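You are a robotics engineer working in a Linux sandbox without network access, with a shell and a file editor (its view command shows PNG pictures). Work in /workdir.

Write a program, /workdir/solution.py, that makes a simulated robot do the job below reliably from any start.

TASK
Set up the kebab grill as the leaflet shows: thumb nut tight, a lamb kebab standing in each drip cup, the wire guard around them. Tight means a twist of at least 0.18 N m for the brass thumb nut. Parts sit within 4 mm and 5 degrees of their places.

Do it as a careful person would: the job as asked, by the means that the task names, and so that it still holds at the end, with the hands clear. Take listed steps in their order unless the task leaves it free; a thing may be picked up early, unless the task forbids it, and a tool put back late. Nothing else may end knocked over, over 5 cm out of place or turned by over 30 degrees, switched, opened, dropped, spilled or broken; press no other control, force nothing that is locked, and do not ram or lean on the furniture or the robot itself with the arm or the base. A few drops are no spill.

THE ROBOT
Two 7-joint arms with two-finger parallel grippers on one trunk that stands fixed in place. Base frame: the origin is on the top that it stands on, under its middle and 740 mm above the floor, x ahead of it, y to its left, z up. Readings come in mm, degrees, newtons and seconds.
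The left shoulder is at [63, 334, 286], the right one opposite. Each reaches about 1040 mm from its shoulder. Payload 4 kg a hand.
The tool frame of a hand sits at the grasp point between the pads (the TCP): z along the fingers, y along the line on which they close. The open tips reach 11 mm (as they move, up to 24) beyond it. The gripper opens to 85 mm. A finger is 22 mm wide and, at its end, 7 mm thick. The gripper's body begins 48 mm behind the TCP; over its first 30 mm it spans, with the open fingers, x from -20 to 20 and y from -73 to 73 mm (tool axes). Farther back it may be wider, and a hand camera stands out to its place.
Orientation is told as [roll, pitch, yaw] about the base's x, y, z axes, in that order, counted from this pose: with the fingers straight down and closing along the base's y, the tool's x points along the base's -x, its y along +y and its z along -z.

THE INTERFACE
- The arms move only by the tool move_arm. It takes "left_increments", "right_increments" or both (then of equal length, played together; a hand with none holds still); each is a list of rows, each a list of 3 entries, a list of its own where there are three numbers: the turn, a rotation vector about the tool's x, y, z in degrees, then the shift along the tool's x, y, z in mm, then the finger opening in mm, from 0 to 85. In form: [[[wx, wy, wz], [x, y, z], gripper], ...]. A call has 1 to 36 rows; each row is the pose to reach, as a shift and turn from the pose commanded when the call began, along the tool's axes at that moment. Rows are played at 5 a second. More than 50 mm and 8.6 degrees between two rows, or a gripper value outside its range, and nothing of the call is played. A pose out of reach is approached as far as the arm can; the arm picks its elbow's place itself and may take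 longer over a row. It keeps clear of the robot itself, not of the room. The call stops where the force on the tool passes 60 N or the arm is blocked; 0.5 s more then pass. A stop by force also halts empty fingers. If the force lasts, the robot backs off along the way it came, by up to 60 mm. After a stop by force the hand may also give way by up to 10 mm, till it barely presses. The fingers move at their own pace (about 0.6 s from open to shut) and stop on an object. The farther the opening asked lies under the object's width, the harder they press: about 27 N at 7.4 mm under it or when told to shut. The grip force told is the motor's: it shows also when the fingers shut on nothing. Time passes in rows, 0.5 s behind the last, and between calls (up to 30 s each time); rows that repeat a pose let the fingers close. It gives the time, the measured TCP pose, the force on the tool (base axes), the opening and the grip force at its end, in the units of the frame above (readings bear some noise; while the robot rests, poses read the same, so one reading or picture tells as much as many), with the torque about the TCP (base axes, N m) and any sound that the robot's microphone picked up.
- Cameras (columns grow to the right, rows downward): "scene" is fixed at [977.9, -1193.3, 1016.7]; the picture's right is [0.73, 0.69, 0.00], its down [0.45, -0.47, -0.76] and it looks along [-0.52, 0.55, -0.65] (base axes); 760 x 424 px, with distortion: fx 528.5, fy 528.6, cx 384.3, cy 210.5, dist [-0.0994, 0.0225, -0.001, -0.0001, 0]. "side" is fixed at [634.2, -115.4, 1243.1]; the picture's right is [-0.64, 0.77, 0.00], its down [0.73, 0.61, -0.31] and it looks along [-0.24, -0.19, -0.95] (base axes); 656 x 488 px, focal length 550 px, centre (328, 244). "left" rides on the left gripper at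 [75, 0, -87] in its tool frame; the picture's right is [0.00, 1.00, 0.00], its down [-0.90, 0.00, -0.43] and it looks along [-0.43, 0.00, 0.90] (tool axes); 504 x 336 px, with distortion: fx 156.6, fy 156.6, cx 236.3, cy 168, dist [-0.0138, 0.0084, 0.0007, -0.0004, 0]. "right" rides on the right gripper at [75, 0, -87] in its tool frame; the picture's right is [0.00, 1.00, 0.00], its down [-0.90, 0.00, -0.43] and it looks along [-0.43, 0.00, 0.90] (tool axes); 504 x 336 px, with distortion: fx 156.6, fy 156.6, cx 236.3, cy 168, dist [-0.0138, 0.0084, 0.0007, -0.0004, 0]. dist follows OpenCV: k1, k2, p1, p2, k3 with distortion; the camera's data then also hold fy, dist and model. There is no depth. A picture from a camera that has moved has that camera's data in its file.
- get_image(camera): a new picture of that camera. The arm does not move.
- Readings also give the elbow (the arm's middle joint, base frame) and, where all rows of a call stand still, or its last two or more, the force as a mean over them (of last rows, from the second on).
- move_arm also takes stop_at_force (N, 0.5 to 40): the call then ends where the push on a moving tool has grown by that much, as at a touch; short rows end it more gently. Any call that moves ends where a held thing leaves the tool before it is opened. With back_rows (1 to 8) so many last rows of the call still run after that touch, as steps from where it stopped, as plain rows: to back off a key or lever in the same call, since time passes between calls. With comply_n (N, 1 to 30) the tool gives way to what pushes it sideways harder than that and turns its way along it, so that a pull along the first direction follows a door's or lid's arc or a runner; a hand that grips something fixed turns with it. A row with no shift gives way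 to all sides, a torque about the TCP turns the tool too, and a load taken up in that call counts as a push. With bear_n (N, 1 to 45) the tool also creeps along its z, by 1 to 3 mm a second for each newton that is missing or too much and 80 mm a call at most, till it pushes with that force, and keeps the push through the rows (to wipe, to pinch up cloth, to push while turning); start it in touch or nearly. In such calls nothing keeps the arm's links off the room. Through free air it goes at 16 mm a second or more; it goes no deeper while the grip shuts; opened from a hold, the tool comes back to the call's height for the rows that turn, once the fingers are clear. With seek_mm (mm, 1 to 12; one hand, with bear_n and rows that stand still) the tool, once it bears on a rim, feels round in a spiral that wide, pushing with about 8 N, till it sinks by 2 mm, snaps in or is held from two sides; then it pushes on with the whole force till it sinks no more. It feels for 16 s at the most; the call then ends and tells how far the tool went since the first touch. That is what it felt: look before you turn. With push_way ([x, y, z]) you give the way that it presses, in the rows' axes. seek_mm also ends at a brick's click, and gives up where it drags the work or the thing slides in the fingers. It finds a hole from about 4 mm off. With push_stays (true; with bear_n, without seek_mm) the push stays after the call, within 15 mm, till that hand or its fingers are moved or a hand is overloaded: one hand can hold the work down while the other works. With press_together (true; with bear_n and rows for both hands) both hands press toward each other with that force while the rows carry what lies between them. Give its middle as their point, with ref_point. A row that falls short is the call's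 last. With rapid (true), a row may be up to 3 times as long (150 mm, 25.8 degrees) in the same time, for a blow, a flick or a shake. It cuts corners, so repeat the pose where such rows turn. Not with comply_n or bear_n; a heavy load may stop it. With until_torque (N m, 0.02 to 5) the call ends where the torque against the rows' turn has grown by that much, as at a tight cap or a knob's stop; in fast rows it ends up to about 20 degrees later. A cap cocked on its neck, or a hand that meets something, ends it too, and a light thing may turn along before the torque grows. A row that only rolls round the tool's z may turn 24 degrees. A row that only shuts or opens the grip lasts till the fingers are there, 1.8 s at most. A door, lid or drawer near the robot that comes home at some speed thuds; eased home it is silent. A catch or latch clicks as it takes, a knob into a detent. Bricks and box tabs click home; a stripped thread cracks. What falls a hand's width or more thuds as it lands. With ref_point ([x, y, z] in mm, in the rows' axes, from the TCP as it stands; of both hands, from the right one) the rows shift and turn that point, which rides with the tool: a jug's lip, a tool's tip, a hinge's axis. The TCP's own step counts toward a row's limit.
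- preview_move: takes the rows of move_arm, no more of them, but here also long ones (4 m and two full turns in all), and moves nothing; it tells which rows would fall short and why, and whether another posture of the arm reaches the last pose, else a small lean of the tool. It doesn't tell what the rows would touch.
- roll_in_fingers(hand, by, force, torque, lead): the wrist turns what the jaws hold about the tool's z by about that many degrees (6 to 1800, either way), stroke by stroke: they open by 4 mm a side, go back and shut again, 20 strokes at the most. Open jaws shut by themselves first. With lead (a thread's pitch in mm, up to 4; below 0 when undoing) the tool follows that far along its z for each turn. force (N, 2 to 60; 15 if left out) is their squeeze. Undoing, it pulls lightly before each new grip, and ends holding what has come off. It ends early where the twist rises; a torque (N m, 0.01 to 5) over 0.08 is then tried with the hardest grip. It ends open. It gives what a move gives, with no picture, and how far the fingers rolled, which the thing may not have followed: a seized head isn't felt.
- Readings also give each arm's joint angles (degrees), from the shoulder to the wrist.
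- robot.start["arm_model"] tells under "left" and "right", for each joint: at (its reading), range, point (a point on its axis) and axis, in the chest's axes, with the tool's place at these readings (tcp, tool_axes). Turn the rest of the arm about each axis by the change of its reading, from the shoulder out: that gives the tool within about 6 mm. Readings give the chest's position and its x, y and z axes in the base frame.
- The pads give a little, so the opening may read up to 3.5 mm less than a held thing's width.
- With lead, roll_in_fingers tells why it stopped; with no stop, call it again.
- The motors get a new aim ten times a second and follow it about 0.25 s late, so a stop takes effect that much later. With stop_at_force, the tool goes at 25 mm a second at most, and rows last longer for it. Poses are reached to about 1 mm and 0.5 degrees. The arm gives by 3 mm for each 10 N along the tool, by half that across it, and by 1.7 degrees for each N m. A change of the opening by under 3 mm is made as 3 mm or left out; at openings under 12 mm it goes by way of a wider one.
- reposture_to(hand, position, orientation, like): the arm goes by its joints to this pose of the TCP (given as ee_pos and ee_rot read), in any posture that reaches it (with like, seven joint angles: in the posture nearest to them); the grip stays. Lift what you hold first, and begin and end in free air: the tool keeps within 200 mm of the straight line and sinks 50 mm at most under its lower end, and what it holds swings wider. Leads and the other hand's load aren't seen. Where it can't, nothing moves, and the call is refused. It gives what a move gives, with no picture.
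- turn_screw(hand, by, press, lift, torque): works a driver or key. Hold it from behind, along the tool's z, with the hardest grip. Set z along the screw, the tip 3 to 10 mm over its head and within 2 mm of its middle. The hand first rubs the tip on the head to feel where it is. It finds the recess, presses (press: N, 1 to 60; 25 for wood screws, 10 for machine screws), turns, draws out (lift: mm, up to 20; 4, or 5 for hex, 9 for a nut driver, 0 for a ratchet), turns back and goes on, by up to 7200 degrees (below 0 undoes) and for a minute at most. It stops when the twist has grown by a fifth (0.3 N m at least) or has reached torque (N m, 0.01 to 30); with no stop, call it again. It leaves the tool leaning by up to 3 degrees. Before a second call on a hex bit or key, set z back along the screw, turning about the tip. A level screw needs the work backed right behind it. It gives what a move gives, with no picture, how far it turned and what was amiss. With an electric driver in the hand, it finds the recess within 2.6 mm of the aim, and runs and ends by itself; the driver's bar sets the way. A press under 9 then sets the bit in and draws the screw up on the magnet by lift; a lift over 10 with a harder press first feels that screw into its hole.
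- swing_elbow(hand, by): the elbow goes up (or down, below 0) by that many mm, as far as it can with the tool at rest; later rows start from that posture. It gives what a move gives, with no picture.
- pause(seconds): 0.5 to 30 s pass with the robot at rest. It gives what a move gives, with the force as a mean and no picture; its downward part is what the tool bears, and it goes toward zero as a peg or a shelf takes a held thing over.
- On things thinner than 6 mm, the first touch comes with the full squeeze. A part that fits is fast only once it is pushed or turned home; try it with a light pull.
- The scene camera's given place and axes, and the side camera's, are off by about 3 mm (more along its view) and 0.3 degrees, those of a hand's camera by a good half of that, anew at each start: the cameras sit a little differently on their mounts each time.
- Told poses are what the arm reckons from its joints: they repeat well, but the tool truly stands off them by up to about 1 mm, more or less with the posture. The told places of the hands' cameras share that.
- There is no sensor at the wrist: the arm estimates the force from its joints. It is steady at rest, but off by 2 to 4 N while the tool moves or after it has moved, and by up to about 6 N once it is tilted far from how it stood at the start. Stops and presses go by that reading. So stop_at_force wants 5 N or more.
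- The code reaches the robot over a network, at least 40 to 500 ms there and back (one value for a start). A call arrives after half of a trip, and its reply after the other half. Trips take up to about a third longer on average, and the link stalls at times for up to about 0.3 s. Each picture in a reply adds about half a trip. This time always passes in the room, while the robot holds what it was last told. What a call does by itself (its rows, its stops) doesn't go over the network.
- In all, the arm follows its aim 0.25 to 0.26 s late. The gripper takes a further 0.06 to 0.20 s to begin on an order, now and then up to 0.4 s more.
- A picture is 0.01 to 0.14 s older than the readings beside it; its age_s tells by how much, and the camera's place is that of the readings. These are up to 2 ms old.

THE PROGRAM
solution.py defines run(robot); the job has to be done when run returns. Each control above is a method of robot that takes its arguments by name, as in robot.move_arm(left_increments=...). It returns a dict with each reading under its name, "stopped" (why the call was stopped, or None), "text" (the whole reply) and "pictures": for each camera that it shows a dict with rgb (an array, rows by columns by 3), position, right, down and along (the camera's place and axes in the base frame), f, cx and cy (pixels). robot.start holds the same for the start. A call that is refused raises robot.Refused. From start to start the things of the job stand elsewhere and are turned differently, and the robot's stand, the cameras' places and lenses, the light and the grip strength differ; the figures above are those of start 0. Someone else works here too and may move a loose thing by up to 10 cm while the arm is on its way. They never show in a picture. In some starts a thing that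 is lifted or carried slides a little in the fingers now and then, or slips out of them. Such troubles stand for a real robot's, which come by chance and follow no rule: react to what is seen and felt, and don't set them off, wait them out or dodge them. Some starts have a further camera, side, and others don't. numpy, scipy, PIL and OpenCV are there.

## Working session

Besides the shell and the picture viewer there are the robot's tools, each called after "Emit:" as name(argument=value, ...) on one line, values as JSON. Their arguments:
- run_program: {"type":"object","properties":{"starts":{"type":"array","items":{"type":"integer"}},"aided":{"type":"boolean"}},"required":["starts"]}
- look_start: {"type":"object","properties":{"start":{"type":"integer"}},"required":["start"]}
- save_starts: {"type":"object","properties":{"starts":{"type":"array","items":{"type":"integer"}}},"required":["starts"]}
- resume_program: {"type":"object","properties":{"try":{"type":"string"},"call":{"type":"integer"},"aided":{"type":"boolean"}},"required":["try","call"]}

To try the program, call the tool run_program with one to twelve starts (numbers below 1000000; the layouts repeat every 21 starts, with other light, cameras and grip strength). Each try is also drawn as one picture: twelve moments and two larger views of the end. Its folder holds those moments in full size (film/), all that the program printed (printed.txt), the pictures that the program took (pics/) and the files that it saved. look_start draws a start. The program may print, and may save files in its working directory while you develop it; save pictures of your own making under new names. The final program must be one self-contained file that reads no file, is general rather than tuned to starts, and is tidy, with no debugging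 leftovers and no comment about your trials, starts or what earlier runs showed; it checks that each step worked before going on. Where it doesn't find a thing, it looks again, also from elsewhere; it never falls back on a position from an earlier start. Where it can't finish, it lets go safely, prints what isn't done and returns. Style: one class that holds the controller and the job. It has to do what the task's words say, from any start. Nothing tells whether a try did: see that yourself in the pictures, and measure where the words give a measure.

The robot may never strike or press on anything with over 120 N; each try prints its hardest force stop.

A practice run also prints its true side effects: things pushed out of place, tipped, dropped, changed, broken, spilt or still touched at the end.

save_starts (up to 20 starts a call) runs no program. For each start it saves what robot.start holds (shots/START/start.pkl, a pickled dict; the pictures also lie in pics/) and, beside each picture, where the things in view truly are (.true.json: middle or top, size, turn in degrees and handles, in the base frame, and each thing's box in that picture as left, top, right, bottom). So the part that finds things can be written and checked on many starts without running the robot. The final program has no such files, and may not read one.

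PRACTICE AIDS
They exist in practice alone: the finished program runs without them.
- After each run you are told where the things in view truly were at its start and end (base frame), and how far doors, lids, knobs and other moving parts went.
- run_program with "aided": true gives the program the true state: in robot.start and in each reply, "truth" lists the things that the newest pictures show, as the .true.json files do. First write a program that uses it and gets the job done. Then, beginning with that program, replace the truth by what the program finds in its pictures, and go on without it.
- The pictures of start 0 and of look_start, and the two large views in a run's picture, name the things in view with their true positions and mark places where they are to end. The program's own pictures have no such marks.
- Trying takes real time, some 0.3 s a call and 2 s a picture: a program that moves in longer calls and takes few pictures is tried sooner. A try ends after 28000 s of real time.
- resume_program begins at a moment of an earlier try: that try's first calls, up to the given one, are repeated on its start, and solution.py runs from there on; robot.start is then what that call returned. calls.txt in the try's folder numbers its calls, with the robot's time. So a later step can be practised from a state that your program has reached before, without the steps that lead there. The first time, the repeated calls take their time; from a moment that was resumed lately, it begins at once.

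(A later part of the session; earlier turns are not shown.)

```bash
cd /workdir; cat dev/src/1_motion.py
```

```text
    # ---------------------------------------------------------------- frames

    @staticmethod
    def frame(position=(0., 0., 0.), axes=np.eye(3)):
        position, axes = np.asarray(position, float), np.asarray(axes, float)
        out = np.zeros(np.broadcast_shapes(position.shape[:-1], axes.shape[:-2]) + (4, 4))
        out[..., :3, :3], out[..., :3, 3], out[..., 3, 3] = axes, position, 1.
        return out

    @staticmethod
    def shifted(pose, by):
        by = np.asarray(by, float)
        out = pose + np.zeros(by.shape[:-1] + (4, 4))
        out[..., :3, 3] += by
        return out

    @staticmethod
    def turn(vector):
        vector = np.asarray(vector, float)
        matrices = Rotation.from_rotvec(vector.reshape(-1, 3), degrees=True).as_matrix()
        return matrices.reshape(vector.shape[:-1] + (3, 3))

    @classmethod
    def spin(cls, angle):
        return cls.turn(np.multiply.outer(angle, UP))

    @staticmethod
    def swing(start, end):
        """The shortest turn from one direction to another, as a rotation vector."""
        normal = np.cross(start, end)
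        size = np.linalg.norm(normal, axis=-1, keepdims=True)
        angle = np.degrees(np.arctan2(size, np.sum(start * end, -1, keepdims=True)))
        return np.where(size > 1e-9, normal / np.maximum(size, 1e-9), [1., 0., 0.]) * angle

    @staticmethod
    def flat(angle):
        angle = np.radians(angle)
        return np.stack([np.cos(angle), np.sin(angle), np.zeros_like(angle)], -1)

    @staticmethod
    def bearing(vector):
        return np.degrees(np.arctan2(vector[..., 1], vector[..., 0]))

    @staticmethod
    def wrap(angle, period=360.):
        return (angle + period / 2) % period - period / 2

    @staticmethod
    def apply(pose, points):
        return points @ np.swapaxes(pose[..., :3, :3], -1, -2) + pose[..., None, :3, 3]

    @classmethod
    def facing(cls, heading, tilt=0.):
        """Tool axes with the camera toward `heading`; the wrist leans that way by `tilt`."""
        lean = cls.turn(np.multiply.outer(tilt, [0., -1., 0.]))
        return cls.spin(heading) @ np.diag([1., -1., -1.]) @ lean

    @classmethod
    def line(cls, start, end, step=45., turn=8.):
        """Poses on the straight way to `end`, without `start`."""
        shift = end[:3, 3] - start[:3, 3]
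        vector = Rotation.from_matrix(start[:3, :3].T @ end[:3, :3]).as_rotvec(degrees=True)
        count = int(np.ceil(max(np.linalg.norm(shift) / step, np.linalg.norm(vector) / turn, 1.)))
        share = np.arange(1, count + 1)[:, None] / count
        return cls.frame(start[:3, 3] + share * shift, start[:3, :3] @ cls.turn(share * vector))

    # ---------------------------------------------------------------- the arms

    def pose(self, hand):
        axes = Rotation.from_euler('xyz', self.now[hand + '_ee_rot'], degrees=True).as_matrix()
        return self.frame(self.now[hand + '_ee_pos'], axes @ np.diag([-1., 1., -1.]))

    def posture(self, hand, poses):
        """The elbow-up posture of tool poses, with `slack`, its least distance to a joint limit."""
        x, z = poses[..., :3, 0], poses[..., :3, 2]
        wrist = poses[..., :3, 3] - WRIST * z - self.shoulder[hand]
        span, radius = np.linalg.norm(wrist, axis=-1), np.hypot(wrist[..., 0], wrist[..., 1])
        azimuth = self.bearing(wrist)
        out = self.flat(azimuth)
        cosine = (span ** 2 + UPPER_ARM ** 2 - FOREARM ** 2) / (2 * span * UPPER_ARM)
        rise = np.arctan2(wrist[..., 2], radius) + np.arccos(np.clip(cosine, -1, 1))
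        elbow = UPPER_ARM * (np.cos(rise)[..., None] * out + np.sin(rise)[..., None] * UP)
        fore = (wrist - elbow) / np.linalg.norm(wrist - elbow, axis=-1, keepdims=True)
        normal, side = np.cross(fore, z), np.cross(UP, out)
        across = np.cross(z, normal)

        def angle(start, end, about):
            return np.degrees(np.arctan2(np.sum(np.cross(start, end) * about, -1), np.sum(start * end, -1)))

        bend = np.degrees(np.arccos(np.clip(np.sum(fore * z, -1), -1, 1)))
        twist, roll = angle(side, normal, fore), angle(across, x, z)
        slack = np.min([(span - 250) / 3, (724 - span) / 2, (radius - 110) / 3, bend - 14, 113 - bend,
                        115 - abs(twist), (150 - abs(roll)) / 2, (135 - abs(azimuth)) / 2], axis=0)
        return Item(slack=slack, roll=roll, elbow=elbow + self.shoulder[hand], wrist=wrist + self.shoulder[hand])

    @staticmethod
    def tip_reach(opening):
        """How far the finger tips stand beyond the TCP."""
        return np.sqrt(FINGER_LINK ** 2 - (opening / 2 - 6.) ** 2) - 33.2

    @classmethod
    def finger_boxes(cls, opening):
        """The fingers and their knuckles as boxes (x, y and z ranges) in the tool frame."""
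        tip, half, wide = cls.tip_reach(opening), opening / 2, 61 + 12 * np.sqrt(opening / 85)
        finger = np.array([[(-11, 11), (half, half + 6.5), (tip - 7, tip)],
                           [(-11, 11), (half, half + 13.5), (tip - 42, tip - 7)],
                           [(-14, 14), (half + 3, half + 31), (tip - 62, tip - 46)]])
        return [*finger, *(finger * [[1], [-1], [1]]), np.array([(-20, 20), (-wide, wide), (-90, -48)])]

    @staticmethod
    def box_points(box, step):
        grid = np.stack(np.meshgrid(*[np.linspace(a, b, int(np.ceil(abs(b - a) / step)) + 1) for a, b in box],
                                    indexing='ij'), -1)
        inner = np.zeros(grid.shape[:3], bool)
        inner[1:-1, 1:-1, 1:-1] = True
        return grid[~inner]

    @classmethod
    def hand_points(cls, *openings):
        """Points on the outside of the gripper, its camera and the wrist, in the tool frame."""
        boxes = [box for opening in openings for box in cls.finger_boxes(opening)[:-1]]
        boxes += [cls.finger_boxes(max(openings))[-1], *HAND_BOXES]
        drums = [radius * cls.flat(np.arange(0, 360, 22.5)) + z * UP for radius, z in HAND_DRUMS]
        return np.vstack([cls.box_points(box, 15.) for box in boxes] + drums)

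    @classmethod
    def part_points(cls, kind):
        """Points on the outside of a part, in its own frame."""
        rings = []
        for radius, low, high in SHAPES[kind]:
            around = radius * cls.flat(np.linspace(0, 360, int(max(4, radius / 3)) + 2, endpoint=False))
            rings += [around + z * UP for z in np.linspace(low, high, int((high - low) / 40) + 2)]
        return np.vstack(rings)

    def body_points(self, hand):
        """The hand as it is now, with what it holds."""
        points, load = self.hand_points(self.gap[hand]), self.load[hand]
        if load is None:
            return points
        return np.vstack([points, self.apply(load.hold, self.part_points(load.kind))])

    @staticmethod
    def distance(points, posts):
        """For each group of points, the least distance to upright cylinders (x, y, radius, from, to)."""
        low, high = points.min(axis=(0, 1)), points.max(axis=(0, 1))
        least = np.full(len(points), 60., np.float32)
        x, y, z = np.moveaxis(points.astype(np.float32), -1, 0).copy()
        for px, py, radius, bottom, top in np.asarray(posts, np.float32):
            reach = radius + 60
            if low[0] - reach < px < high[0] + reach and low[1] - reach < py < high[1] + reach and low[2] < top + 60:
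                side = np.sqrt((x - px) ** 2 + (y - py) ** 2) - radius
                least = np.minimum(least, np.maximum(side, np.maximum(z - top, bottom - z)).min(axis=1))
        return least

    def fence(self, points):
        """How far points keep inside the work area; the room behind and beside it is unknown."""
        back, right, left = self.area
        x, y, z = np.moveaxis(points, -1, 0)
        over = np.minimum(60 + .45 * z, 180)
        low = np.minimum(x - back, np.minimum(y - right, left - y)) + over
        high = np.minimum(x - min(back - 180, -150), np.minimum(y - min(right - 180, -450), max(left + 180, 450) - y))
        return np.maximum(low, np.minimum(high, z - 320)).min(axis=-1)

    def clearance(self, hand, poses, points, posts):
        """How far the given tool points and the forearm stay from the posts and the fence, for each pose."""
        arm = self.posture(hand, poses)
        fore = arm.wrist[:, None] + np.linspace(0, 1, 5)[:, None] * (arm.elbow - arm.wrist)[:, None]
        thick = np.array(posts) + [0, 0, 48, -48, 48]
        own = np.hypot(*(thick[:, :2] - self.shoulder[hand][:2]).T) < 1
        points = self.apply(poses, points)
        return np.min([self.distance(points, posts), self.distance(fore, thick[~own]),
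                       self.fence(points), self.fence(fore) - 45], axis=0)

    def rest_pose(self, hand):
        """Where a hand waits: high, and well to its own side of the grill."""
        side = np.sign(self.shoulder[hand][1])
        aside = (self.grill[1] - self.shoulder[hand][1]) * side + 500 if self.grill is not None else 0.
        azimuth = side * np.clip(np.degrees(np.arcsin(np.clip(aside / 400, -1, 1))), -20, 70)
        return self.frame(self.shoulder[hand] * [1, 1, 0] + 400 * self.flat(azimuth) + 410 * UP, self.facing(azimuth))

    def robot_posts(self, hand, moving=False):
        """The robot's stand and the other arm as posts; the other arm at rest, unless `hand` is moving now."""
        other = HANDS[hand == 'left']
        pose = self.aim[other] if moving else self.rest_pose(other)
        arm = self.posture(other, pose)
        joints = [self.shoulder[other], arm.elbow, arm.wrist, pose[:3, 3] - 60 * pose[:3, 2]]
        posts = [(*self.shoulder[side][:2], 62., -1., 350.) for side in HANDS] + STAND
        for start, end, radius in zip(joints, joints[1:], (70., 70., 100.)):
            posts += [(x, y, radius, z - 70, z + 70) for x, y, z in np.linspace(start, end, 5)]
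        return posts

    def polar(self, hand, pose):
        """A tool pose as azimuth, radius and height about the arm's column, two leans and a spin."""
        offset = pose[:3, 3] - self.shoulder[hand]
        azimuth = self.bearing(offset)
        axes = self.spin(-azimuth) @ pose[:3, :3]
        lean = self.swing(-UP, axes[:, 2])
        roll = self.posture(hand, pose).roll
        spin = self.wrap(self.bearing(self.turn(-lean) @ axes[:, 0]) + roll) - roll
        return np.array([azimuth, np.hypot(*offset[:2]), pose[2, 3], lean[0], lean[1], spin])

    def sweep(self, hand, knots):
        """Tool poses, one a row, through knots given as by `polar`."""
        pieces = []
        for start, end in zip(knots, knots[1:]):
            change = end - start
            length = np.linalg.norm([np.radians(change[0]) * max(start[1], end[1]), change[1], change[2]])
            angle = abs(change[0] + change[5]) + np.hypot(*change[3:5]) + abs(change[0]) * np.sin(
                np.radians(max(np.hypot(*start[3:5]), np.hypot(*end[3:5]))))
            count = int(np.ceil(max(length / 44, angle / 8.2) - 1e-3))
            pieces.append(start + np.arange(1, count + 1)[:, None] / max(count, 1) * change)
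        way = np.vstack(pieces + [knots[-1]])
        position = self.shoulder[hand] * [1, 1, 0] + way[:, 1:2] * self.flat(way[:, 0]) + way[:, 2:3] * UP
        lean = self.turn(np.c_[way[:, 3:5], np.zeros(len(way))])
        return self.frame(position, self.spin(way[:, 0]) @ lean @ self.facing(way[:, 5]))

    def route(self, hand, goal, skip=None):
        """The shortest of a family of ways to `goal` that keeps within reach and clear of everything."""
        start = self.aim[hand]
        first, last = self.polar(hand, start), self.polar(hand, goal)
        points, posts = self.body_points(hand), self.posts(hand, skip, moving=True)
        ends = np.array([start, goal])
        slack = min(0., self.posture(hand, ends).slack.min() - 3)
        room = np.minimum(self.clearance(hand, ends, points, posts) - 2, 22.)

        def raised(knot, height, radius=None):
            knot = knot.copy()
            knot[2] = max(knot[2], height)
            if radius:
                knot[1], knot[3:5] = radius, 0.
            return knot

        ways = []
        for height in (0., 160., 240., 290., 350., 420., 480.):
            for rise in (1., .5, 0.):
                for sink in (1., .5, 0.):
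                    up = raised(first, first[2] + rise * (height - first[2]))
                    down = raised(last, last[2] + sink * (height - last[2]))
                    middles = [[], [raised((first + last) / 2, height)]]
                    for radius in (380., 500.):
                        middles += [[raised((first + last) / 2, height, radius)],
                                    [raised(first, height, radius), raised(last, height, radius)]]
                    ways += [np.array([first, up, *middle, down, last]) for middle in middles]
        weights = np.array([7., 1., 1., 5., 5., 3.])
        ways = {tuple(np.round(way, 1).ravel()): way for way in ways}.values()
        for knots in sorted(ways, key=lambda way: np.linalg.norm(np.diff(way, axis=0) * weights, axis=1).sum()):
            poses = self.sweep(hand, knots)
            if self.posture(hand, poses).slack.min() < slack:
                continue
            away = np.linalg.norm(poses[:, None, :3, 3] - ends[:, :3, 3], axis=-1)
            needed = np.minimum((room + np.maximum(away - 150, 0) / 5).min(axis=1), 22.)
            low = self.apply(poses, points)[..., 2].min(axis=1)
            if low.min() >= min(low[0], low[-1], 40.) - 1 and np.all(self.clearance(hand, poses, points, posts) >= needed):
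                return poses
        return None

    def play(self, hand, poses, **options):
        """Send tool poses as rows. Returns why the arm stopped, or None."""
        for first in range(0, len(poses), 20):
            rows = poses[first:first + 20]
            steps = np.linalg.inv(self.aim[hand]) @ rows
            turns = Rotation.from_matrix(steps[:, :3, :3]).as_rotvec(degrees=True)
            increments = [[turn.tolist(), step[:3, 3].tolist(), float(self.opening[hand])]
                          for turn, step in zip(turns, steps)]
            self.now = self.robot.move_arm(**{hand + '_increments': increments}, **options)
            reached = self.pose(hand)
            followed = np.linalg.norm(reached[:3, 3] - rows[-1, :3, 3]) < 4 and not self.now['stopped']
            self.aim[hand] = rows[-1] if followed else reached
            if self.now['stopped']:
                return self.now['stopped']
        return None

    def move(self, hand, goal, step=45., **options):
        return self.play(hand, self.line(self.aim[hand], goal, step), **options)

    def fingers(self, hand, opening):
        """Open or shut the fingers and return the gap between them."""
        self.opening[hand] = opening
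        self.play(hand, np.array([self.aim[hand]] * 3))
        self.gap[hand] = float(np.clip(self.now[hand + '_opening'], 0, 85))
        return self.now[hand + '_opening']

    def settle(self, hand, goal, within=.35, tries=3):
        """Trim the tool's measured pose toward `goal`."""
        for _ in range(tries):
            pose = self.pose(hand)
            error = goal[:3, 3] - pose[:3, 3]
            if np.hypot(*error[:2]) < within:
                return
            self.move(hand, self.shifted(self.aim[hand], error))

    def rest(self, hand):
        goal = self.rest_pose(hand)
        if np.linalg.norm(self.aim[hand][:3, 3] - goal[:3, 3]) > 30:
            self.follow(hand, goal)

    def travel(self, hand, goal, skip=None):
        """Bring the other hand to rest and this one to `goal`."""
        self.rest(HANDS[hand == 'left'])
        self.busy = hand
        self.follow(hand, goal, skip)

    def follow(self, hand, goal, skip=None):
        poses = self.route(hand, goal, skip)
        if poses is None:
            raise RuntimeError(f'no clear way for the {hand} hand')
        stopped = self.play(hand, poses)
        if stopped:
            raise RuntimeError(f'the {hand} hand was stopped on its way: {stopped}')
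        if np.linalg.norm(self.pose(hand)[:3, 3] - goal[:3, 3]) > 8:
            raise RuntimeError(f'the {hand} hand did not get there')
```

```bash
cd /workdir; cat dev/src/2_plan.py dev/src/3_vision.py dev/src/4_find.py
```

```text
    # ---------------------------------------------------------------- planning grips

    def part_posts(self, part):
        foot, axis = part.pose[:3, 3], part.pose[:3, 2]
        lean = np.hypot(*axis[:2])
        posts = []
        for radius, low, high in SHAPES[part.kind]:
            count = int(lean * (high - low) / 10) + 1
            for along in low + (np.arange(count) + .5) * (high - low) / count:
                x, y, z = foot + along * axis
                half = (high - low) / count / 2
                posts.append((x, y, radius + half * lean / 2, -1., z + half * abs(axis[2]) + radius * lean))
        if part.kind == 'guard':
            posts += [(*(foot + side * 104 * part.pose[:3, 0])[:2], 19., -1., foot[2] + 148) for side in (-1, 1)]
        return posts

    def posts(self, hand, skip=None, moving=False):
        """Everything that stands about, as upright cylinders (x, y, radius, from, to)."""
        posts = self.robot_posts(hand, moving) + self.fixtures
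        if self.grill is not None:
            x, y = self.grill[:2]
            posts += [(x, y, BASE_RADIUS, -1., PLATE_Z - 6), (x, y, 8.5, -1., 178.), (x, y, 3., -1., STUD_Z)]
            posts += [(*seat[:2], 21., -1., SEAT_Z) for seat in self.seats()]
        for part in self.parts:
            if part is not skip and not any(part is load for load in self.load.values()):
                posts += self.part_posts(part)
        return posts

    def seats(self):
        return self.grill + SEAT_CIRCLE * self.flat(self.front + np.arange(SEATS) * 360 / SEATS)

    def floor(self, points, grow=0.):
        """The height of the top, or of the board on it, under the given points."""
        if self.board is None:
            return np.zeros(points.shape[:-1])
        local = (points - self.board.middle) @ self.spin(self.board.yaw)
        return np.where(np.all(abs(local[..., :2]) < self.board.half + grow, -1), 10., 0.)

    def grip_frame(self, kind, tilt, rise=0.):
        """The tool in a part's frame, the camera toward x, leaning by `tilt`."""
        grip, angle = GRIPS[kind], np.radians(max(abs(tilt), .01))
        middle, slope = (grip.length - rise) / 2, np.tan(angle)
        corner = -(max(-middle / slope, middle * slope - 2 * PAD_HALF / np.cos(angle)) + middle * slope) / 2
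        tip = [np.copysign(1, tilt) * (corner - PAD_HALF * np.cos(angle)), 0., grip.low + rise + PAD_HALF * np.sin(angle)]
        axes = self.facing(0., tilt)
        return self.frame(tip - self.tip_reach(grip.width) * axes[:, 2], axes)

    def around(self, pose, local, step=10.):
        """A frame given in a round part's frame, turned to all sides about the part's axis."""
        return pose @ self.frame(axes=self.spin(np.arange(0., 360., step))) @ local

    def rate(self, hand, poses, lifts, points, posts):
        """How well the tool can come straight down to each pose; under 0 it can't."""
        way = self.shifted(poses[:, None], np.multiply.outer(lifts, UP))
        slack = self.posture(hand, way).slack.min(axis=1)
        score = np.where(slack < 0, slack - 50, slack)
        good = np.flatnonzero(slack >= 0)
        if len(good):
            room = self.clearance(hand, way[good].reshape(-1, 4, 4), points, posts).reshape(len(good), -1).min(axis=1)
            low = self.apply(poses[good], points)
            room = np.where((low[..., 2] - self.floor(low, 3.)).min(axis=1) < 1., -5., room)
            score[good] = np.minimum(np.minimum(slack[good], 12.), room - 2) + .05 * (
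                np.minimum(slack[good], 30.) + np.minimum(room, 30.)) * (room > 2)
        return score

    def grip_points(self, kind, gap=None):
        return self.hand_points(gap or GRIPS[kind].gap, GRIPS[kind].width)

    def best_pick(self, hand, part, local):
        poses = self.around(part.pose, local)
        score = self.rate(hand, poses, [0., 20., 45., 75.], self.grip_points(part.kind), self.posts(hand, part))
        return score.max(), poses[score.argmax()]

    def best_put(self, hand, part, local, goal):
        poses = self.around(goal, local)
        grip = GRIPS[part.kind]
        lifts = np.linspace(0., grip.drop, 4)
        posts = np.array(self.posts(hand, part))
        under = (np.hypot(*(posts[:, :2] - goal[:2, 3]).T) < 5) & (posts[:, 2] > 15)
        posts[under, 4] = np.minimum(posts[under, 4], goal[2, 3] - 12)
        score = self.rate(hand, poses, lifts, self.grip_points(part.kind, grip.width + 12), posts)
        return score.max(), poses[score.argmax()]

    def plan(self, part, goal, tilts, hands=HANDS):
        """The best hand, grip and two tool poses that take `part` to `goal`, or None."""
        best = None
        for tilt in tilts:
            for hand in hands:
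                for rise in (0., 2.5):
                    local = self.grip_frame(part.kind, tilt, rise)
                    cost = .08 * abs(tilt - tilts[0]) + rise
                    if best and best.score > 15 - cost:
                        continue
                    take, pick = self.best_pick(hand, part, local)
                    if take < 0:
                        continue
                    leave, put = self.best_put(hand, part, local, goal)
                    score = min(take, leave) + .1 * max(take, leave) - cost
                    if leave >= 0 and (best is None or score > best.score):
                        best = Item(score=score, hand=hand, tilt=tilt, local=local, pick=pick, put=put)
        return best

    # ---------------------------------------------------------------- pictures

    def view_of(self, picture, camera):
        """A picture with its lens, its place and, for a hand's camera, the tool's pose."""
        axes = np.array([picture['right'], picture['down'], picture['along']], float).T
        left, _, right = np.linalg.svd(axes)
        view = Item(camera=camera, rgb=np.asarray(picture['rgb'], np.float32),
                    told=self.frame(picture['position'], left @ right),
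                    focal=np.array([picture['f'], picture.get('fy', picture['f'])]),
                    centre=np.array([picture['cx'], picture['cy']]), dist=np.array(picture.get('dist', [0.] * 5), float))
        view.pose = view.told @ self.mount.get(camera, np.eye(4))
        if camera in HANDS:
            view.tool, view.gap = self.pose(camera), self.now[camera + '_opening']
        return view

    @staticmethod
    def lens(view, local):
        """Pixels of points given in the camera's frame; those out of its field land far outside."""
        depth = np.maximum(local[..., 2], 1e-3)
        x, y = np.clip(local[..., 0] / depth, -2.5, 2.5), np.clip(local[..., 1] / depth, -2.5, 2.5)
        k1, k2, p1, p2, k3 = view.dist
        square = x * x + y * y
        scale = 1 + square * (k1 + square * (k2 + square * k3))
        bent = np.stack([x * scale + 2 * p1 * x * y + p2 * (square + 2 * x * x),
                         y * scale + 2 * p2 * x * y + p1 * (square + 2 * y * y)], -1)
        field = 1.3 * np.sum((np.array(view.rgb.shape[1::-1]) / 2 / view.focal) ** 2)
        return np.where((square < field)[..., None], bent * view.focal + view.centre, -99.)

    @classmethod
    def project(cls, view, points):
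        return cls.lens(view, (points - view.pose[:3, 3]) @ view.pose[:3, :3])

    @staticmethod
    def on_level(view, pixels, height):
        """Where the rays of the pixels meet a level plane."""
        matrix = np.diag([*view.focal, 1.])
        matrix[:2, 2] = view.centre
        plain = cv2.undistortPoints(np.asarray(pixels, float).reshape(-1, 1, 2), matrix, view.dist)[:, 0]
        rays = np.c_[plain, np.ones(len(plain))] @ view.pose[:3, :3].T
        return view.pose[:3, 3] + rays * (height - view.pose[2, 3]) / np.minimum(rays[:, 2:], -1e-3)

    @staticmethod
    def sample(image, pixels):
        """The image between its pixels; 0 outside."""
        spots = pixels.reshape(-1, 2).astype(np.float32)
        grid = np.zeros((-(-len(spots) // 512), 512, 2), np.float32)
        grid.reshape(-1, 2)[:len(spots)] = spots
        values = cv2.remap(image, grid, None, cv2.INTER_LINEAR)
        return values.reshape((-1,) + image.shape[2:])[:len(spots)].reshape(pixels.shape[:-1] + image.shape[2:])

    @staticmethod
    def blur(image, sigma):
        return cv2.GaussianBlur(image, (0, 0), sigma)

    @staticmethod
    def climb(score, start, spread, rounds=14, count=120):
        """Maximise a function of many trial vectors at once by narrowing random trials."""
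        chance = np.random.default_rng(0)
        middle, spread = np.array(start, float), np.diag(np.square(np.array(spread, float)))
        best, top = middle, -np.inf
        for _ in range(rounds):
            trials = chance.multivariate_normal(middle, spread, count, method='eigh')
            trials[0], trials[1] = middle, best
            values = score(trials)
            elite = trials[np.argsort(values)[-count // 8:]]
            best, top = elite[-1], values.max()
            spread = .3 * spread + .7 * (elite - middle).T @ (elite - middle) / len(elite)
            middle = elite.mean(axis=0)
        return best, top

    def snap(self, camera):
        return self.view_of(self.robot.get_image(camera=camera)['pictures'][camera], camera)

    def in_sight(self, view):
        """1 for the pixels that the fingers don't cover, else 0."""
        if not hasattr(view, 'sight'):
            view.sight = np.ones(view.rgb.shape[:2], np.float32)
            if view.camera in HANDS:
                for box in self.finger_boxes(np.clip(view.gap, 0, 85)):
                    pixels = self.project(view, self.apply(view.tool, self.box_points(box, 4.)))
                    pixels = pixels[pixels[:, 0] > -99].round().astype(np.int32)
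                    cv2.fillConvexPoly(view.sight, cv2.convexHull(pixels), 0.)
            view.sight = cv2.erode(view.sight, np.ones((3, 3)), borderValue=0)
        return view.sight

    def viewpoint(self, target, distance, hands=HANDS, heading=None, eye=None):
        """A hand and a pose from which its camera looks well down on `target`, or from near `eye`."""
        headings, tilts, rays = (grid.ravel() for grid in np.meshgrid(
            np.arange(0., 360., 15.), [-25., -10., 5., 20., 35.], [0., 12., 22.]))
        axes = self.facing(headings, tilts)
        ray = (axes @ np.c_[-np.sin(np.radians(rays)), 0 * rays, np.cos(np.radians(rays))][..., None])[..., 0]
        poses = self.frame(target - distance * ray - axes @ CAMERA, axes)
        wanted = -UP if eye is None else (target - eye) / np.linalg.norm(target - eye)
        cost = .3 * np.degrees(np.arccos(np.clip(ray @ wanted, -1, 1))) + .1 * abs(rays - 12) + .03 * abs(tilts)
        if heading is not None:
            cost += .15 * abs(self.wrap(headings - heading, 180.))
        best = None
        for hand in hands:
            lifted = self.shifted(poses, -15 * UP)
            score = self.rate(hand, lifted, [0.], self.body_points(hand), self.posts(hand))
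            roll = abs(self.posture(hand, poses).roll - self.posture(hand, self.aim[hand]).roll)
            merit = np.where(score > 0, score - cost - .015 * roll + 3 * (hand == self.busy), -np.inf)
            if merit.max() > (best.merit if best else -np.inf):
                best = Item(merit=merit.max(), hand=hand, pose=poses[merit.argmax()])
        return best

    def look(self, target, distance, **wishes):
        spot = self.viewpoint(target, distance, **wishes)
        if spot is None:
            return None
        self.travel(spot.hand, spot.pose)
        return self.snap(spot.hand)

    # ---------------------------------------------------------------- finding the grill

    @classmethod
    def hue(cls, view, name):
        """How much each pixel looks like the named stuff."""
        if not hasattr(view, name):
            red, green, blue = np.moveaxis(cls.blur(view.rgb, .6), -1, 0)
            if name == 'orange':
                value = np.clip((red - blue) / (red + 12) - .45, 0, .3) / .3 * (green > .25 * red) * (green < .68 * red)
            elif name == 'brass':
                value = np.minimum((red + green) / 2 - blue, 2 * (green - blue)) / (green + 40)
            elif name == 'meat':
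                value = np.clip((red - green) / (red + 12) - .35, 0, .2) / .2 * (green < 1.15 * blue + 4)
            elif name == 'warmth':
                value = (red - blue) / (red + blue + 20)
            else:
                value = np.log(red + green + blue + 30)
            setattr(view, name, value.astype(np.float32))
        return getattr(view, name)

    def spot_grill(self, views):
        """The likeliest place of the base, an orange rim round a dark plate, and how well it shows."""
        grid = np.stack(np.meshgrid(np.arange(0., 900., 10.), np.arange(-1100., 1100., 10.), [0.]), -1).reshape(-1, 1, 3)
        around = self.flat(np.arange(0., 360., 15.))
        total = np.zeros(len(grid))
        for view in views:
            orange = self.blur(self.hue(view, 'orange'), 1.)
            rim, plate, outside = (self.sample(orange, self.project(view, grid + radius * around + z * UP)).mean(axis=1)
                                   for radius, z in ((102., 36.), (42., PLATE_Z), (150., 20.)))
            total += np.maximum(rim - plate - outside, 0)
        return grid[total.argmax(), 0], total.max()
```

```bash
cd /workdir; cat dev/aid.py; echo -------; cat solution.py; echo ------; cat tmp/v.py; echo -----; cat tmp/geo.py; echo ----; cat tmp/t5.py; cat dev/build.py
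```

```text
"""dev helpers: truth based state, logging"""
import numpy as np, pickle, time, sys
from grill import *
KIND={'ceramic ring':'ring','glass tube':'tube','tube cap':'cap','drip cup':'cup','lamb kebab':'kebab'}
HEIGHT={'ring':17,'tube':130,'cap':14,'cup':34,'kebab':180}
np.set_printoptions(precision=2,suppress=True,linewidth=200)
class Aid(KebabGrill):
    def __init__(s,robot):
        s.robot=robot; s.now=robot.start
        s.shoulder={'left':np.array([60,330,285.8]),'right':np.array([60,-330,285.8])}
        s.aim={h:s.pose(h) for h in HANDS}
        s.gap={h:min(85,s.now[h+'_opening']) for h in HANDS}
        s.opening={h:(0. if s.now[h+'_grasp_force']>3 else s.gap[h]) for h in HANDS}
        s.load={h:None for h in HANDS}
        s.mount={};s.busy=None;s.area=(100.,-600.,300.);s.parts=[];s.fixtures=[];s.board=None;s.grill=None;s.front=0.
    def from_truth(s,truth):
        for t in truth:
            c=np.array(t['centre'],float)
            if 'base' in t['name']: s.grill=c*[1,1,0]; s.front=t['yaw']-90
            else:
                k=KIND[t['name']]
                if t['tilt']>60:
                    ax=s.flat(t['yaw']); P=s.frame(c-ax*65,s.turn(s.swing(UP,ax)))
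                else: P=s.frame(c-UP*HEIGHT[k]/2)
                s.parts.append(Item(kind=k,pose=P,tilt=t['tilt'],placed=False))
    def log(s,tag,h):
        L=s.now
        print(f"[{L['time']:.1f}] {tag} {h[0]} p={L[h+'_ee_pos']} r={L[h+'_ee_rot']} F={L[h+'_force']} T={L[h+'_torque']} op={L[h+'_opening']} gf={L[h+'_grasp_force']} q={L[h+'_joint angles']} stop={L['stopped']}")
    tag='v'; count=0
    def snap(s,cam,tag=None):
        r=s.robot.get_image(camera=cam); s.count+=1
        pickle.dump(dict(s.now,pictures=r["pictures"],truth=r.get("truth")),open(f"{s.count:03d}_{tag or s.tag}.pkl","wb"))
        v=s.view_of(r['pictures'][cam],cam); v.truth=r.get('truth')
        return v
    def take(s,part,pl):
        h=pl.hand; s.opening[h]=s.gap[h]=GRIPS[part.kind].gap
        s.travel(h,s.shifted(pl.pick,UP*75))
        s.move(h,s.shifted(pl.pick,UP*25)); s.settle(h,s.shifted(pl.pick,UP*25))
        s.move(h,s.shifted(s.aim[h],-UP*25),stop_at_force=8); s.log('down',h)
        s.fingers(h,0); s.log('shut',h)
        part.hold=np.linalg.inv(s.pose(h))@part.pose
        part.hold=np.linalg.inv(s.pose(h))@s.frame(part.pose[:3,3]-s.pose(h)[:3,1]*np.dot(part.pose[:3,3]-s.pose(h)[:3,3],s.pose(h)[:3,1]),part.pose[:3,:3])
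        s.load[h]=part
        s.move(h,s.shifted(s.aim[h],UP*75)); s.log('up',h)
    def over(s,part,pl,goal,up=None):
        h=pl.hand
        _,put=s.best_put(h,part,np.linalg.inv(part.hold),s.frame(goal))
        up=up or GRIPS[part.kind].drop
        s.travel(h,s.shifted(put,UP*up)); s.settle(h,s.shifted(put,UP*up)); s.log('over',h)
        return put
    def leave(s,part,h,up=60):
        part.pose=s.pose(h)@part.hold; print('left at',part.pose[:3,3]); part.placed=True
        s.fingers(h,GRIPS[part.kind].width+12); s.load[h]=None
        s.move(h,s.shifted(s.aim[h],UP*up)); s.log('away',h)
    def one(s,kind): return [p for p in s.parts if p.kind==kind and not p.placed][0]
    def peck(s,h,put,offs,up,down,force=6):
        out=[]
        for o in offs:
            P=s.shifted(put,[o[0],o[1],up])
            s.move(h,P); s.settle(h,P,.3)
            p0=s.pose(h)[:3,3]
            s.move(h,s.shifted(s.aim[h],-UP*(up+down)),step=1.2,stop_at_force=force)
            p=s.pose(h)[:3,3]
            print('peck',o,'from',p0-put[:3,3],'to',p-put[:3,3],'F',s.now[h+'_force'],'op',s.now[h+'_opening'],(s.now['stopped'] or '')[:20])
            s.move(h,s.shifted(s.aim[h],UP*(put[2,3]+up-p[2])))
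    def start1(s,placed=()):
        import json
        tr={}
        for c in ('scene','side','left','right'):
            for t in json.load(open(f'/workdir/shots/1/pics/000_{c}.true.json'))['things']: tr[(t['name'],tuple(t['centre']))]=t
        s.from_truth(tr.values())
        s.parts.append(Item(kind='nut',pose=s.frame([443,-722.2,10]),placed=False))
        s.parts.append(Item(kind='guard',pose=s.frame([283,189,0],s.spin(-13)),placed=False))
        for k in placed:
            p=s.one(k); p.pose=s.frame(s.grill+UP*dict(ring=48,tube=58,cap=182,nut=196)[k]); p.placed=True
-------
import sys,json
def run(robot):
    sys.path.insert(0,'/workdir/dev')
    from aid import Aid,np,UP,GRIPS,Item,HANDS
    a=Aid(robot); a.from_truth(robot.start['truth']); G=a.grill
    json.dump(robot.start['truth'],open('truth.json','w'))
    a.area=(G[0]-150,G[1]-560,G[1]+560)
    a.fixtures=[(G[0]+x,G[1]+y,120.,-1.,195.) for x,y in ((0,200),(100,200),(0,490))]
    def drift(h):
        e=a.posture(h,a.pose(h)).elbow; return round(float(np.linalg.norm(e-a.now[h+'_elbow'])))
    out=[]
    def attempt(f):
        try: f()
        except RuntimeError as e: out.append(f'{a.tag}: {e}')
    for h in HANDS: attempt(lambda: a.rest(h))
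    a.tag='fixed'; a.snap('scene')
    for h in sorted(HANDS,key=lambda h:-np.linalg.norm(G-a.shoulder[h])):
        d=(G-a.shoulder[h])*[1,1,0]; r=np.linalg.norm(d); az=a.bearing(d)
        if r>760: continue
        c=a.shoulder[h]*[1,1,0]+d/r*np.clip(r,270,580)+UP*255
        a.tag='cal'+h
        for s in (-120,-40,40,120):
            attempt(lambda:(a.travel(h,a.frame(c,a.facing(az+s))),a.snap(h)))
    for y in (490,200,-170,-330,-490):
        a.tag='survey'
        for x in ((-60,90) if y>0 else (-70,110) if y==-330 else (20,)):
            attempt(lambda:a.look(G+[x,y,0],400,heading=0.)); out.append(drift(a.busy))
    for p in a.parts:
        if p.kind=='kebab' : continue
        a.tag=p.kind; c=a.apply(p.pose,np.array([[0,0,65. if p.kind=='tube' else 15.]]))[0]
        for e in ((60,0,150),(-60,0,150)):
            attempt(lambda:a.look(c,260 if p.kind=='tube' else 175,eye=c+e)); out.append(drift(a.busy))
    print(out)
------
import sys,pickle,glob,json
sys.path.insert(0,'/workdir/dev'); sys.path.insert(0,'/workdir/tmp')
from aid import *
import geo
A=Aid.__new__(Aid); A.mount={}
def V(path):
    d=pickle.load(open(path,'rb')); A.now=d; c,p=list(d['pictures'].items())[0]
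    v=A.view_of(p,c); v.raw=p; v.truth=d.get('truth'); return v
-----
import numpy as np, cv2, pickle, json
def load(s): return pickle.load(open(f'/workdir/shots/{s}/start.pkl','rb'))
def K(p): return np.array([[p['f'],0,p['cx']],[0,p.get('fy',p['f']),p['cy']],[0,0,1.]])
def D(p): return np.array(p.get('dist',[0,0,0,0,0]),float)
def Rm(p): return np.array([p['right'],p['down'],p['along']],float)
def ray(p,uv):
    uv=np.array(uv,float).reshape(-1,1,2)
    n=cv2.undistortPoints(uv,K(p),D(p)).reshape(-1,2)
    d=np.c_[n,np.ones(len(n))]@Rm(p)
    return d/np.linalg.norm(d,axis=1,keepdims=True)
def proj(p,X):
    X=(np.array(X,float).reshape(-1,3)-p['position'])@Rm(p).T
    return cv2.projectPoints(X,np.zeros(3),np.zeros(3),K(p),D(p))[0].reshape(-1,2)
def tri(obs):
    A=np.zeros((3,3));b=np.zeros(3)
    for p,uv in obs:
        d=ray(p,uv)[0];M=np.eye(3)-np.outer(d,d);A+=M;b+=M@np.array(p['position'])
    return np.linalg.solve(A,b)
def onz(p,uv,z):
    d=ray(p,uv); o=np.array(p['position']); return o+d*((z-o[2])/d[:,2:3])
def loadpic(path):
    from PIL import Image
    p=json.load(open(path.replace('.png','.json')))
    for k in ('position','right','down','along'): p[k]=np.array(p[k],float)
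    p['rgb']=np.array(Image.open(path).convert('RGB'))
    return p
def pk(path): 
    d=pickle.load(open(path,'rb')); p=list(d['pictures'].values())[0]; p['reply']=d; return p
def rect(p,o,u,v,ur,vr,sc=8,grid=10,gamma=1.0):
    """view of the plane o+a*u+b*v; a to the right, b up"""
    o,u,v=map(lambda x:np.array(x,float),(o,u,v))
    a=np.arange(ur[0],ur[1],1/sc);b=np.arange(vr[1],vr[0],-1/sc)
    A,B=np.meshgrid(a,b)
    X=o+A[...,None]*u+B[...,None]*v
    Xc=(X.reshape(-1,3)-p['position'])@Rm(p).T
    x,y=Xc[:,0]/Xc[:,2],Xc[:,1]/Xc[:,2]; k1,k2,p1,p2,k3=D(p); r2=x*x+y*y; f=1+k1*r2+k2*r2*r2
    uv=np.c_[(x*f+2*p1*x*y+p2*(r2+2*x*x))*p['f']+p['cx'],(y*f+p1*(r2+2*y*y)+2*p2*x*y)*p.get('fy',p['f'])+p['cy']].reshape(*A.shape,2).astype(np.float32)
    im=cv2.remap(p['rgb'],uv[...,0],uv[...,1],cv2.INTER_CUBIC)
    im=(255*(im/255.)**gamma).astype(np.uint8)
    if grid:
        ov=im.copy()
        for g in range(int(np.ceil(ur[0]/grid))*grid,int(ur[1]),grid):
            c=int((g-ur[0])*sc); cv2.line(ov,(c,0),(c,im.shape[0]),(0,255,0),1); cv2.putText(im,str(g),(c+2,12),0,.4,(255,255,0));cv2.putText(ov,str(g),(c+2,12),0,.4,(255,255,0))
        for g in range(int(np.ceil(vr[0]/grid))*grid,int(vr[1]),grid):
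            c=int((vr[1]-g)*sc); cv2.line(ov,(0,c),(im.shape[1],c),(0,255,0),1); cv2.putText(im,str(g),(2,c-2),0,.4,(255,255,0));cv2.putText(ov,str(g),(2,c-2),0,.4,(255,255,0))
        im=(im*.7+ov*.3).astype(np.uint8)
    return im
def save(name,ims,cols=None):
    from PIL import Image
    if not isinstance(ims,list): ims=[ims]
    cols=cols or len(ims)
    w=max(i.shape[1] for i in ims);h=max(i.shape[0] for i in ims)
    W=np.zeros((h*((len(ims)+cols-1)//cols),w*cols,3),np.uint8)
    for k,i in enumerate(ims):
        if i.ndim==2: i=np.dstack([i]*3)
        W[(k//cols)*h:(k//cols)*h+i.shape[0],(k%cols)*w:(k%cols)*w+i.shape[1]]=i
    Image.fromarray(W).save(name)
----
from v import *
def brass(v):
    c=v.rgb; y=((c[...,0]+c[...,1])/2-c[...,2]); y=np.minimum(y,2*(c[...,1]-c[...,2]))
    return A.blur(y,.7)
ring=A.flat(np.arange(0,360,10.))
for n in 'ring_over ring_down tube_over tube_15 tube_done cap_over'.split():
    v=V(f'../runs/009_start1/{n}.pkl'); y=brass(v)
    def sc(t):
        c=np.c_[t[:,:2],np.full(len(t),54.)][:,None]+68.5*A.flat(t[:,2:3]+np.arange(7)*360/7)
        val=A.sample(y,A.project(v,c[:,:,None]+18*ring))
        return np.minimum(val,80).mean(axis=(1,2))
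    b,s=A.climb(sc,[295,-300,0],[2,2,2])
    u=v.tool[:3,:3].T@np.array([b[0]-295,b[1]+300,0])
    print(n,b,s,'in tool',u, A.now['right_joint angles'])
import glob,sys
s=''.join(open(f).read() for f in sorted(glob.glob('/workdir/dev/src/*.py')))
open('/workdir/dev/grill.py','w').write(s)
```

View /workdir/start0/pics/000_scene.png

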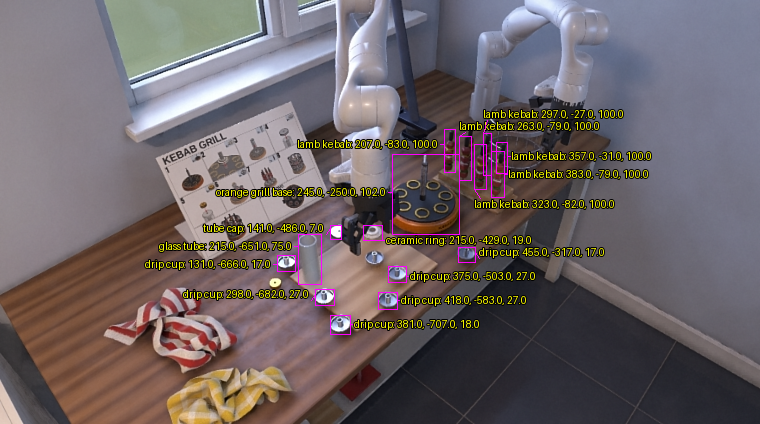

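```bash
cd /workdir; ls runs/019_start12 runs/019_start0; cat runs/019_start12/printed.txt | tail -30; head -c 5000 runs/019_start12/calls.txt
```

```text
runs/019_start0:
001_fixed.pkl
002_calleft.pkl
003_calleft.pkl
004_calleft.pkl
005_calleft.pkl
006_calright.pkl
007_calright.pkl
008_calright.pkl
009_calright.pkl
010_survey.pkl
011_survey.pkl
012_survey.pkl
013_survey.pkl
014_survey.pkl
015_survey.pkl
016_survey.pkl
017_survey.pkl
018_ring.pkl
019_ring.pkl
020_tube.pkl
021_tube.pkl
022_cap.pkl
023_cap.pkl
024_cup.pkl
025_cup.pkl
026_cup.pkl
027_cup.pkl
028_cup.pkl
029_cup.pkl
030_cup.pkl
031_cup.pkl
032_cup.pkl
033_cup.pkl
034_cup.pkl
035_cup.pkl
calls.txt
film
film.png
pics
printed.txt
solution.py
truth.json

runs/019_start12:
001_fixed.pkl
002_calleft.pkl
003_calleft.pkl
004_calleft.pkl
005_calleft.pkl
006_survey.pkl
007_survey.pkl
008_survey.pkl
009_survey.pkl
010_survey.pkl
011_survey.pkl
012_survey.pkl
013_survey.pkl
014_ring.pkl
015_tube.pkl
016_tube.pkl
017_cap.pkl
018_cup.pkl
019_cup.pkl
020_cup.pkl
021_cup.pkl
022_cup.pkl
023_cup.pkl
024_cup.pkl
025_cup.pkl
026_cup.pkl
027_cup.pkl
calls.txt
film
film.png
pics
printed.txt
solution.py
truth.json
[14, 21, 29, 37, 75, 275, 262, 365, 189, 'ring: the left hand did not get there', 208, 284, 102, 304, 'cap: the left hand did not get there', 197, 257, 104, 260, 'cup: the left hand did not get there', 216, 238, 374, 247, 354, 282, 122, 304, 'cup: the left hand did not get there', 184]
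1 3.9 s move_arm
2 8.6 s move_arm
3 9.3 s move_arm
4 9.4 s get_image
5 14.0 s move_arm
6 14.1 s get_image
7 17.0 s move_arm
8 17.1 s get_image
9 20.0 s move_arm
10 20.1 s get_image
11 22.9 s move_arm
12 23.0 s get_image
13 27.7 s move_arm
14 28.7 s move_arm
15 28.8 s get_image
16 31.2 s move_arm
17 31.3 s get_image
18 34.4 s move_arm
19 34.5 s get_image
20 36.3 s move_arm
21 36.4 s get_image
22 39.6 s move_arm
23 39.7 s get_image
24 41.6 s move_arm
25 41.7 s get_image
26 43.2 s move_arm
27 43.3 s get_image
28 45.7 s move_arm
29 45.8 s get_image
30 48.9 s move_arm
31 49.0 s get_image
32 51.7 s move_arm
33 56.0 s move_arm
34 56.0 s get_image
35 60.8 s move_arm
36 62.8 s move_arm
37 62.9 s get_image
38 67.7 s move_arm
39 70.9 s move_arm
40 71.0 s get_image
41 74.8 s move_arm
42 78.0 s move_arm
43 78.1 s get_image
44 83.0 s move_arm
45 83.8 s move_arm
46 83.9 s get_image
47 88.7 s move_arm
48 89.5 s move_arm
49 89.6 s get_image
50 92.9 s move_arm
51 95.5 s move_arm
52 95.6 s get_image
53 100.2 s move_arm
54 100.3 s get_image
55 104.8 s move_arm
56 104.9 s get_image
57 109.4 s move_arm
58 109.5 s get_image
59 114.0 s move_arm
60 114.1 s get_image
61 118.9 s move_arm
62 120.1 s move_arm
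63 120.2 s get_image
64 124.9 s move_arm
65 126.5 s move_arm
66 126.7 s get_image
67 130.3 s move_arm
```

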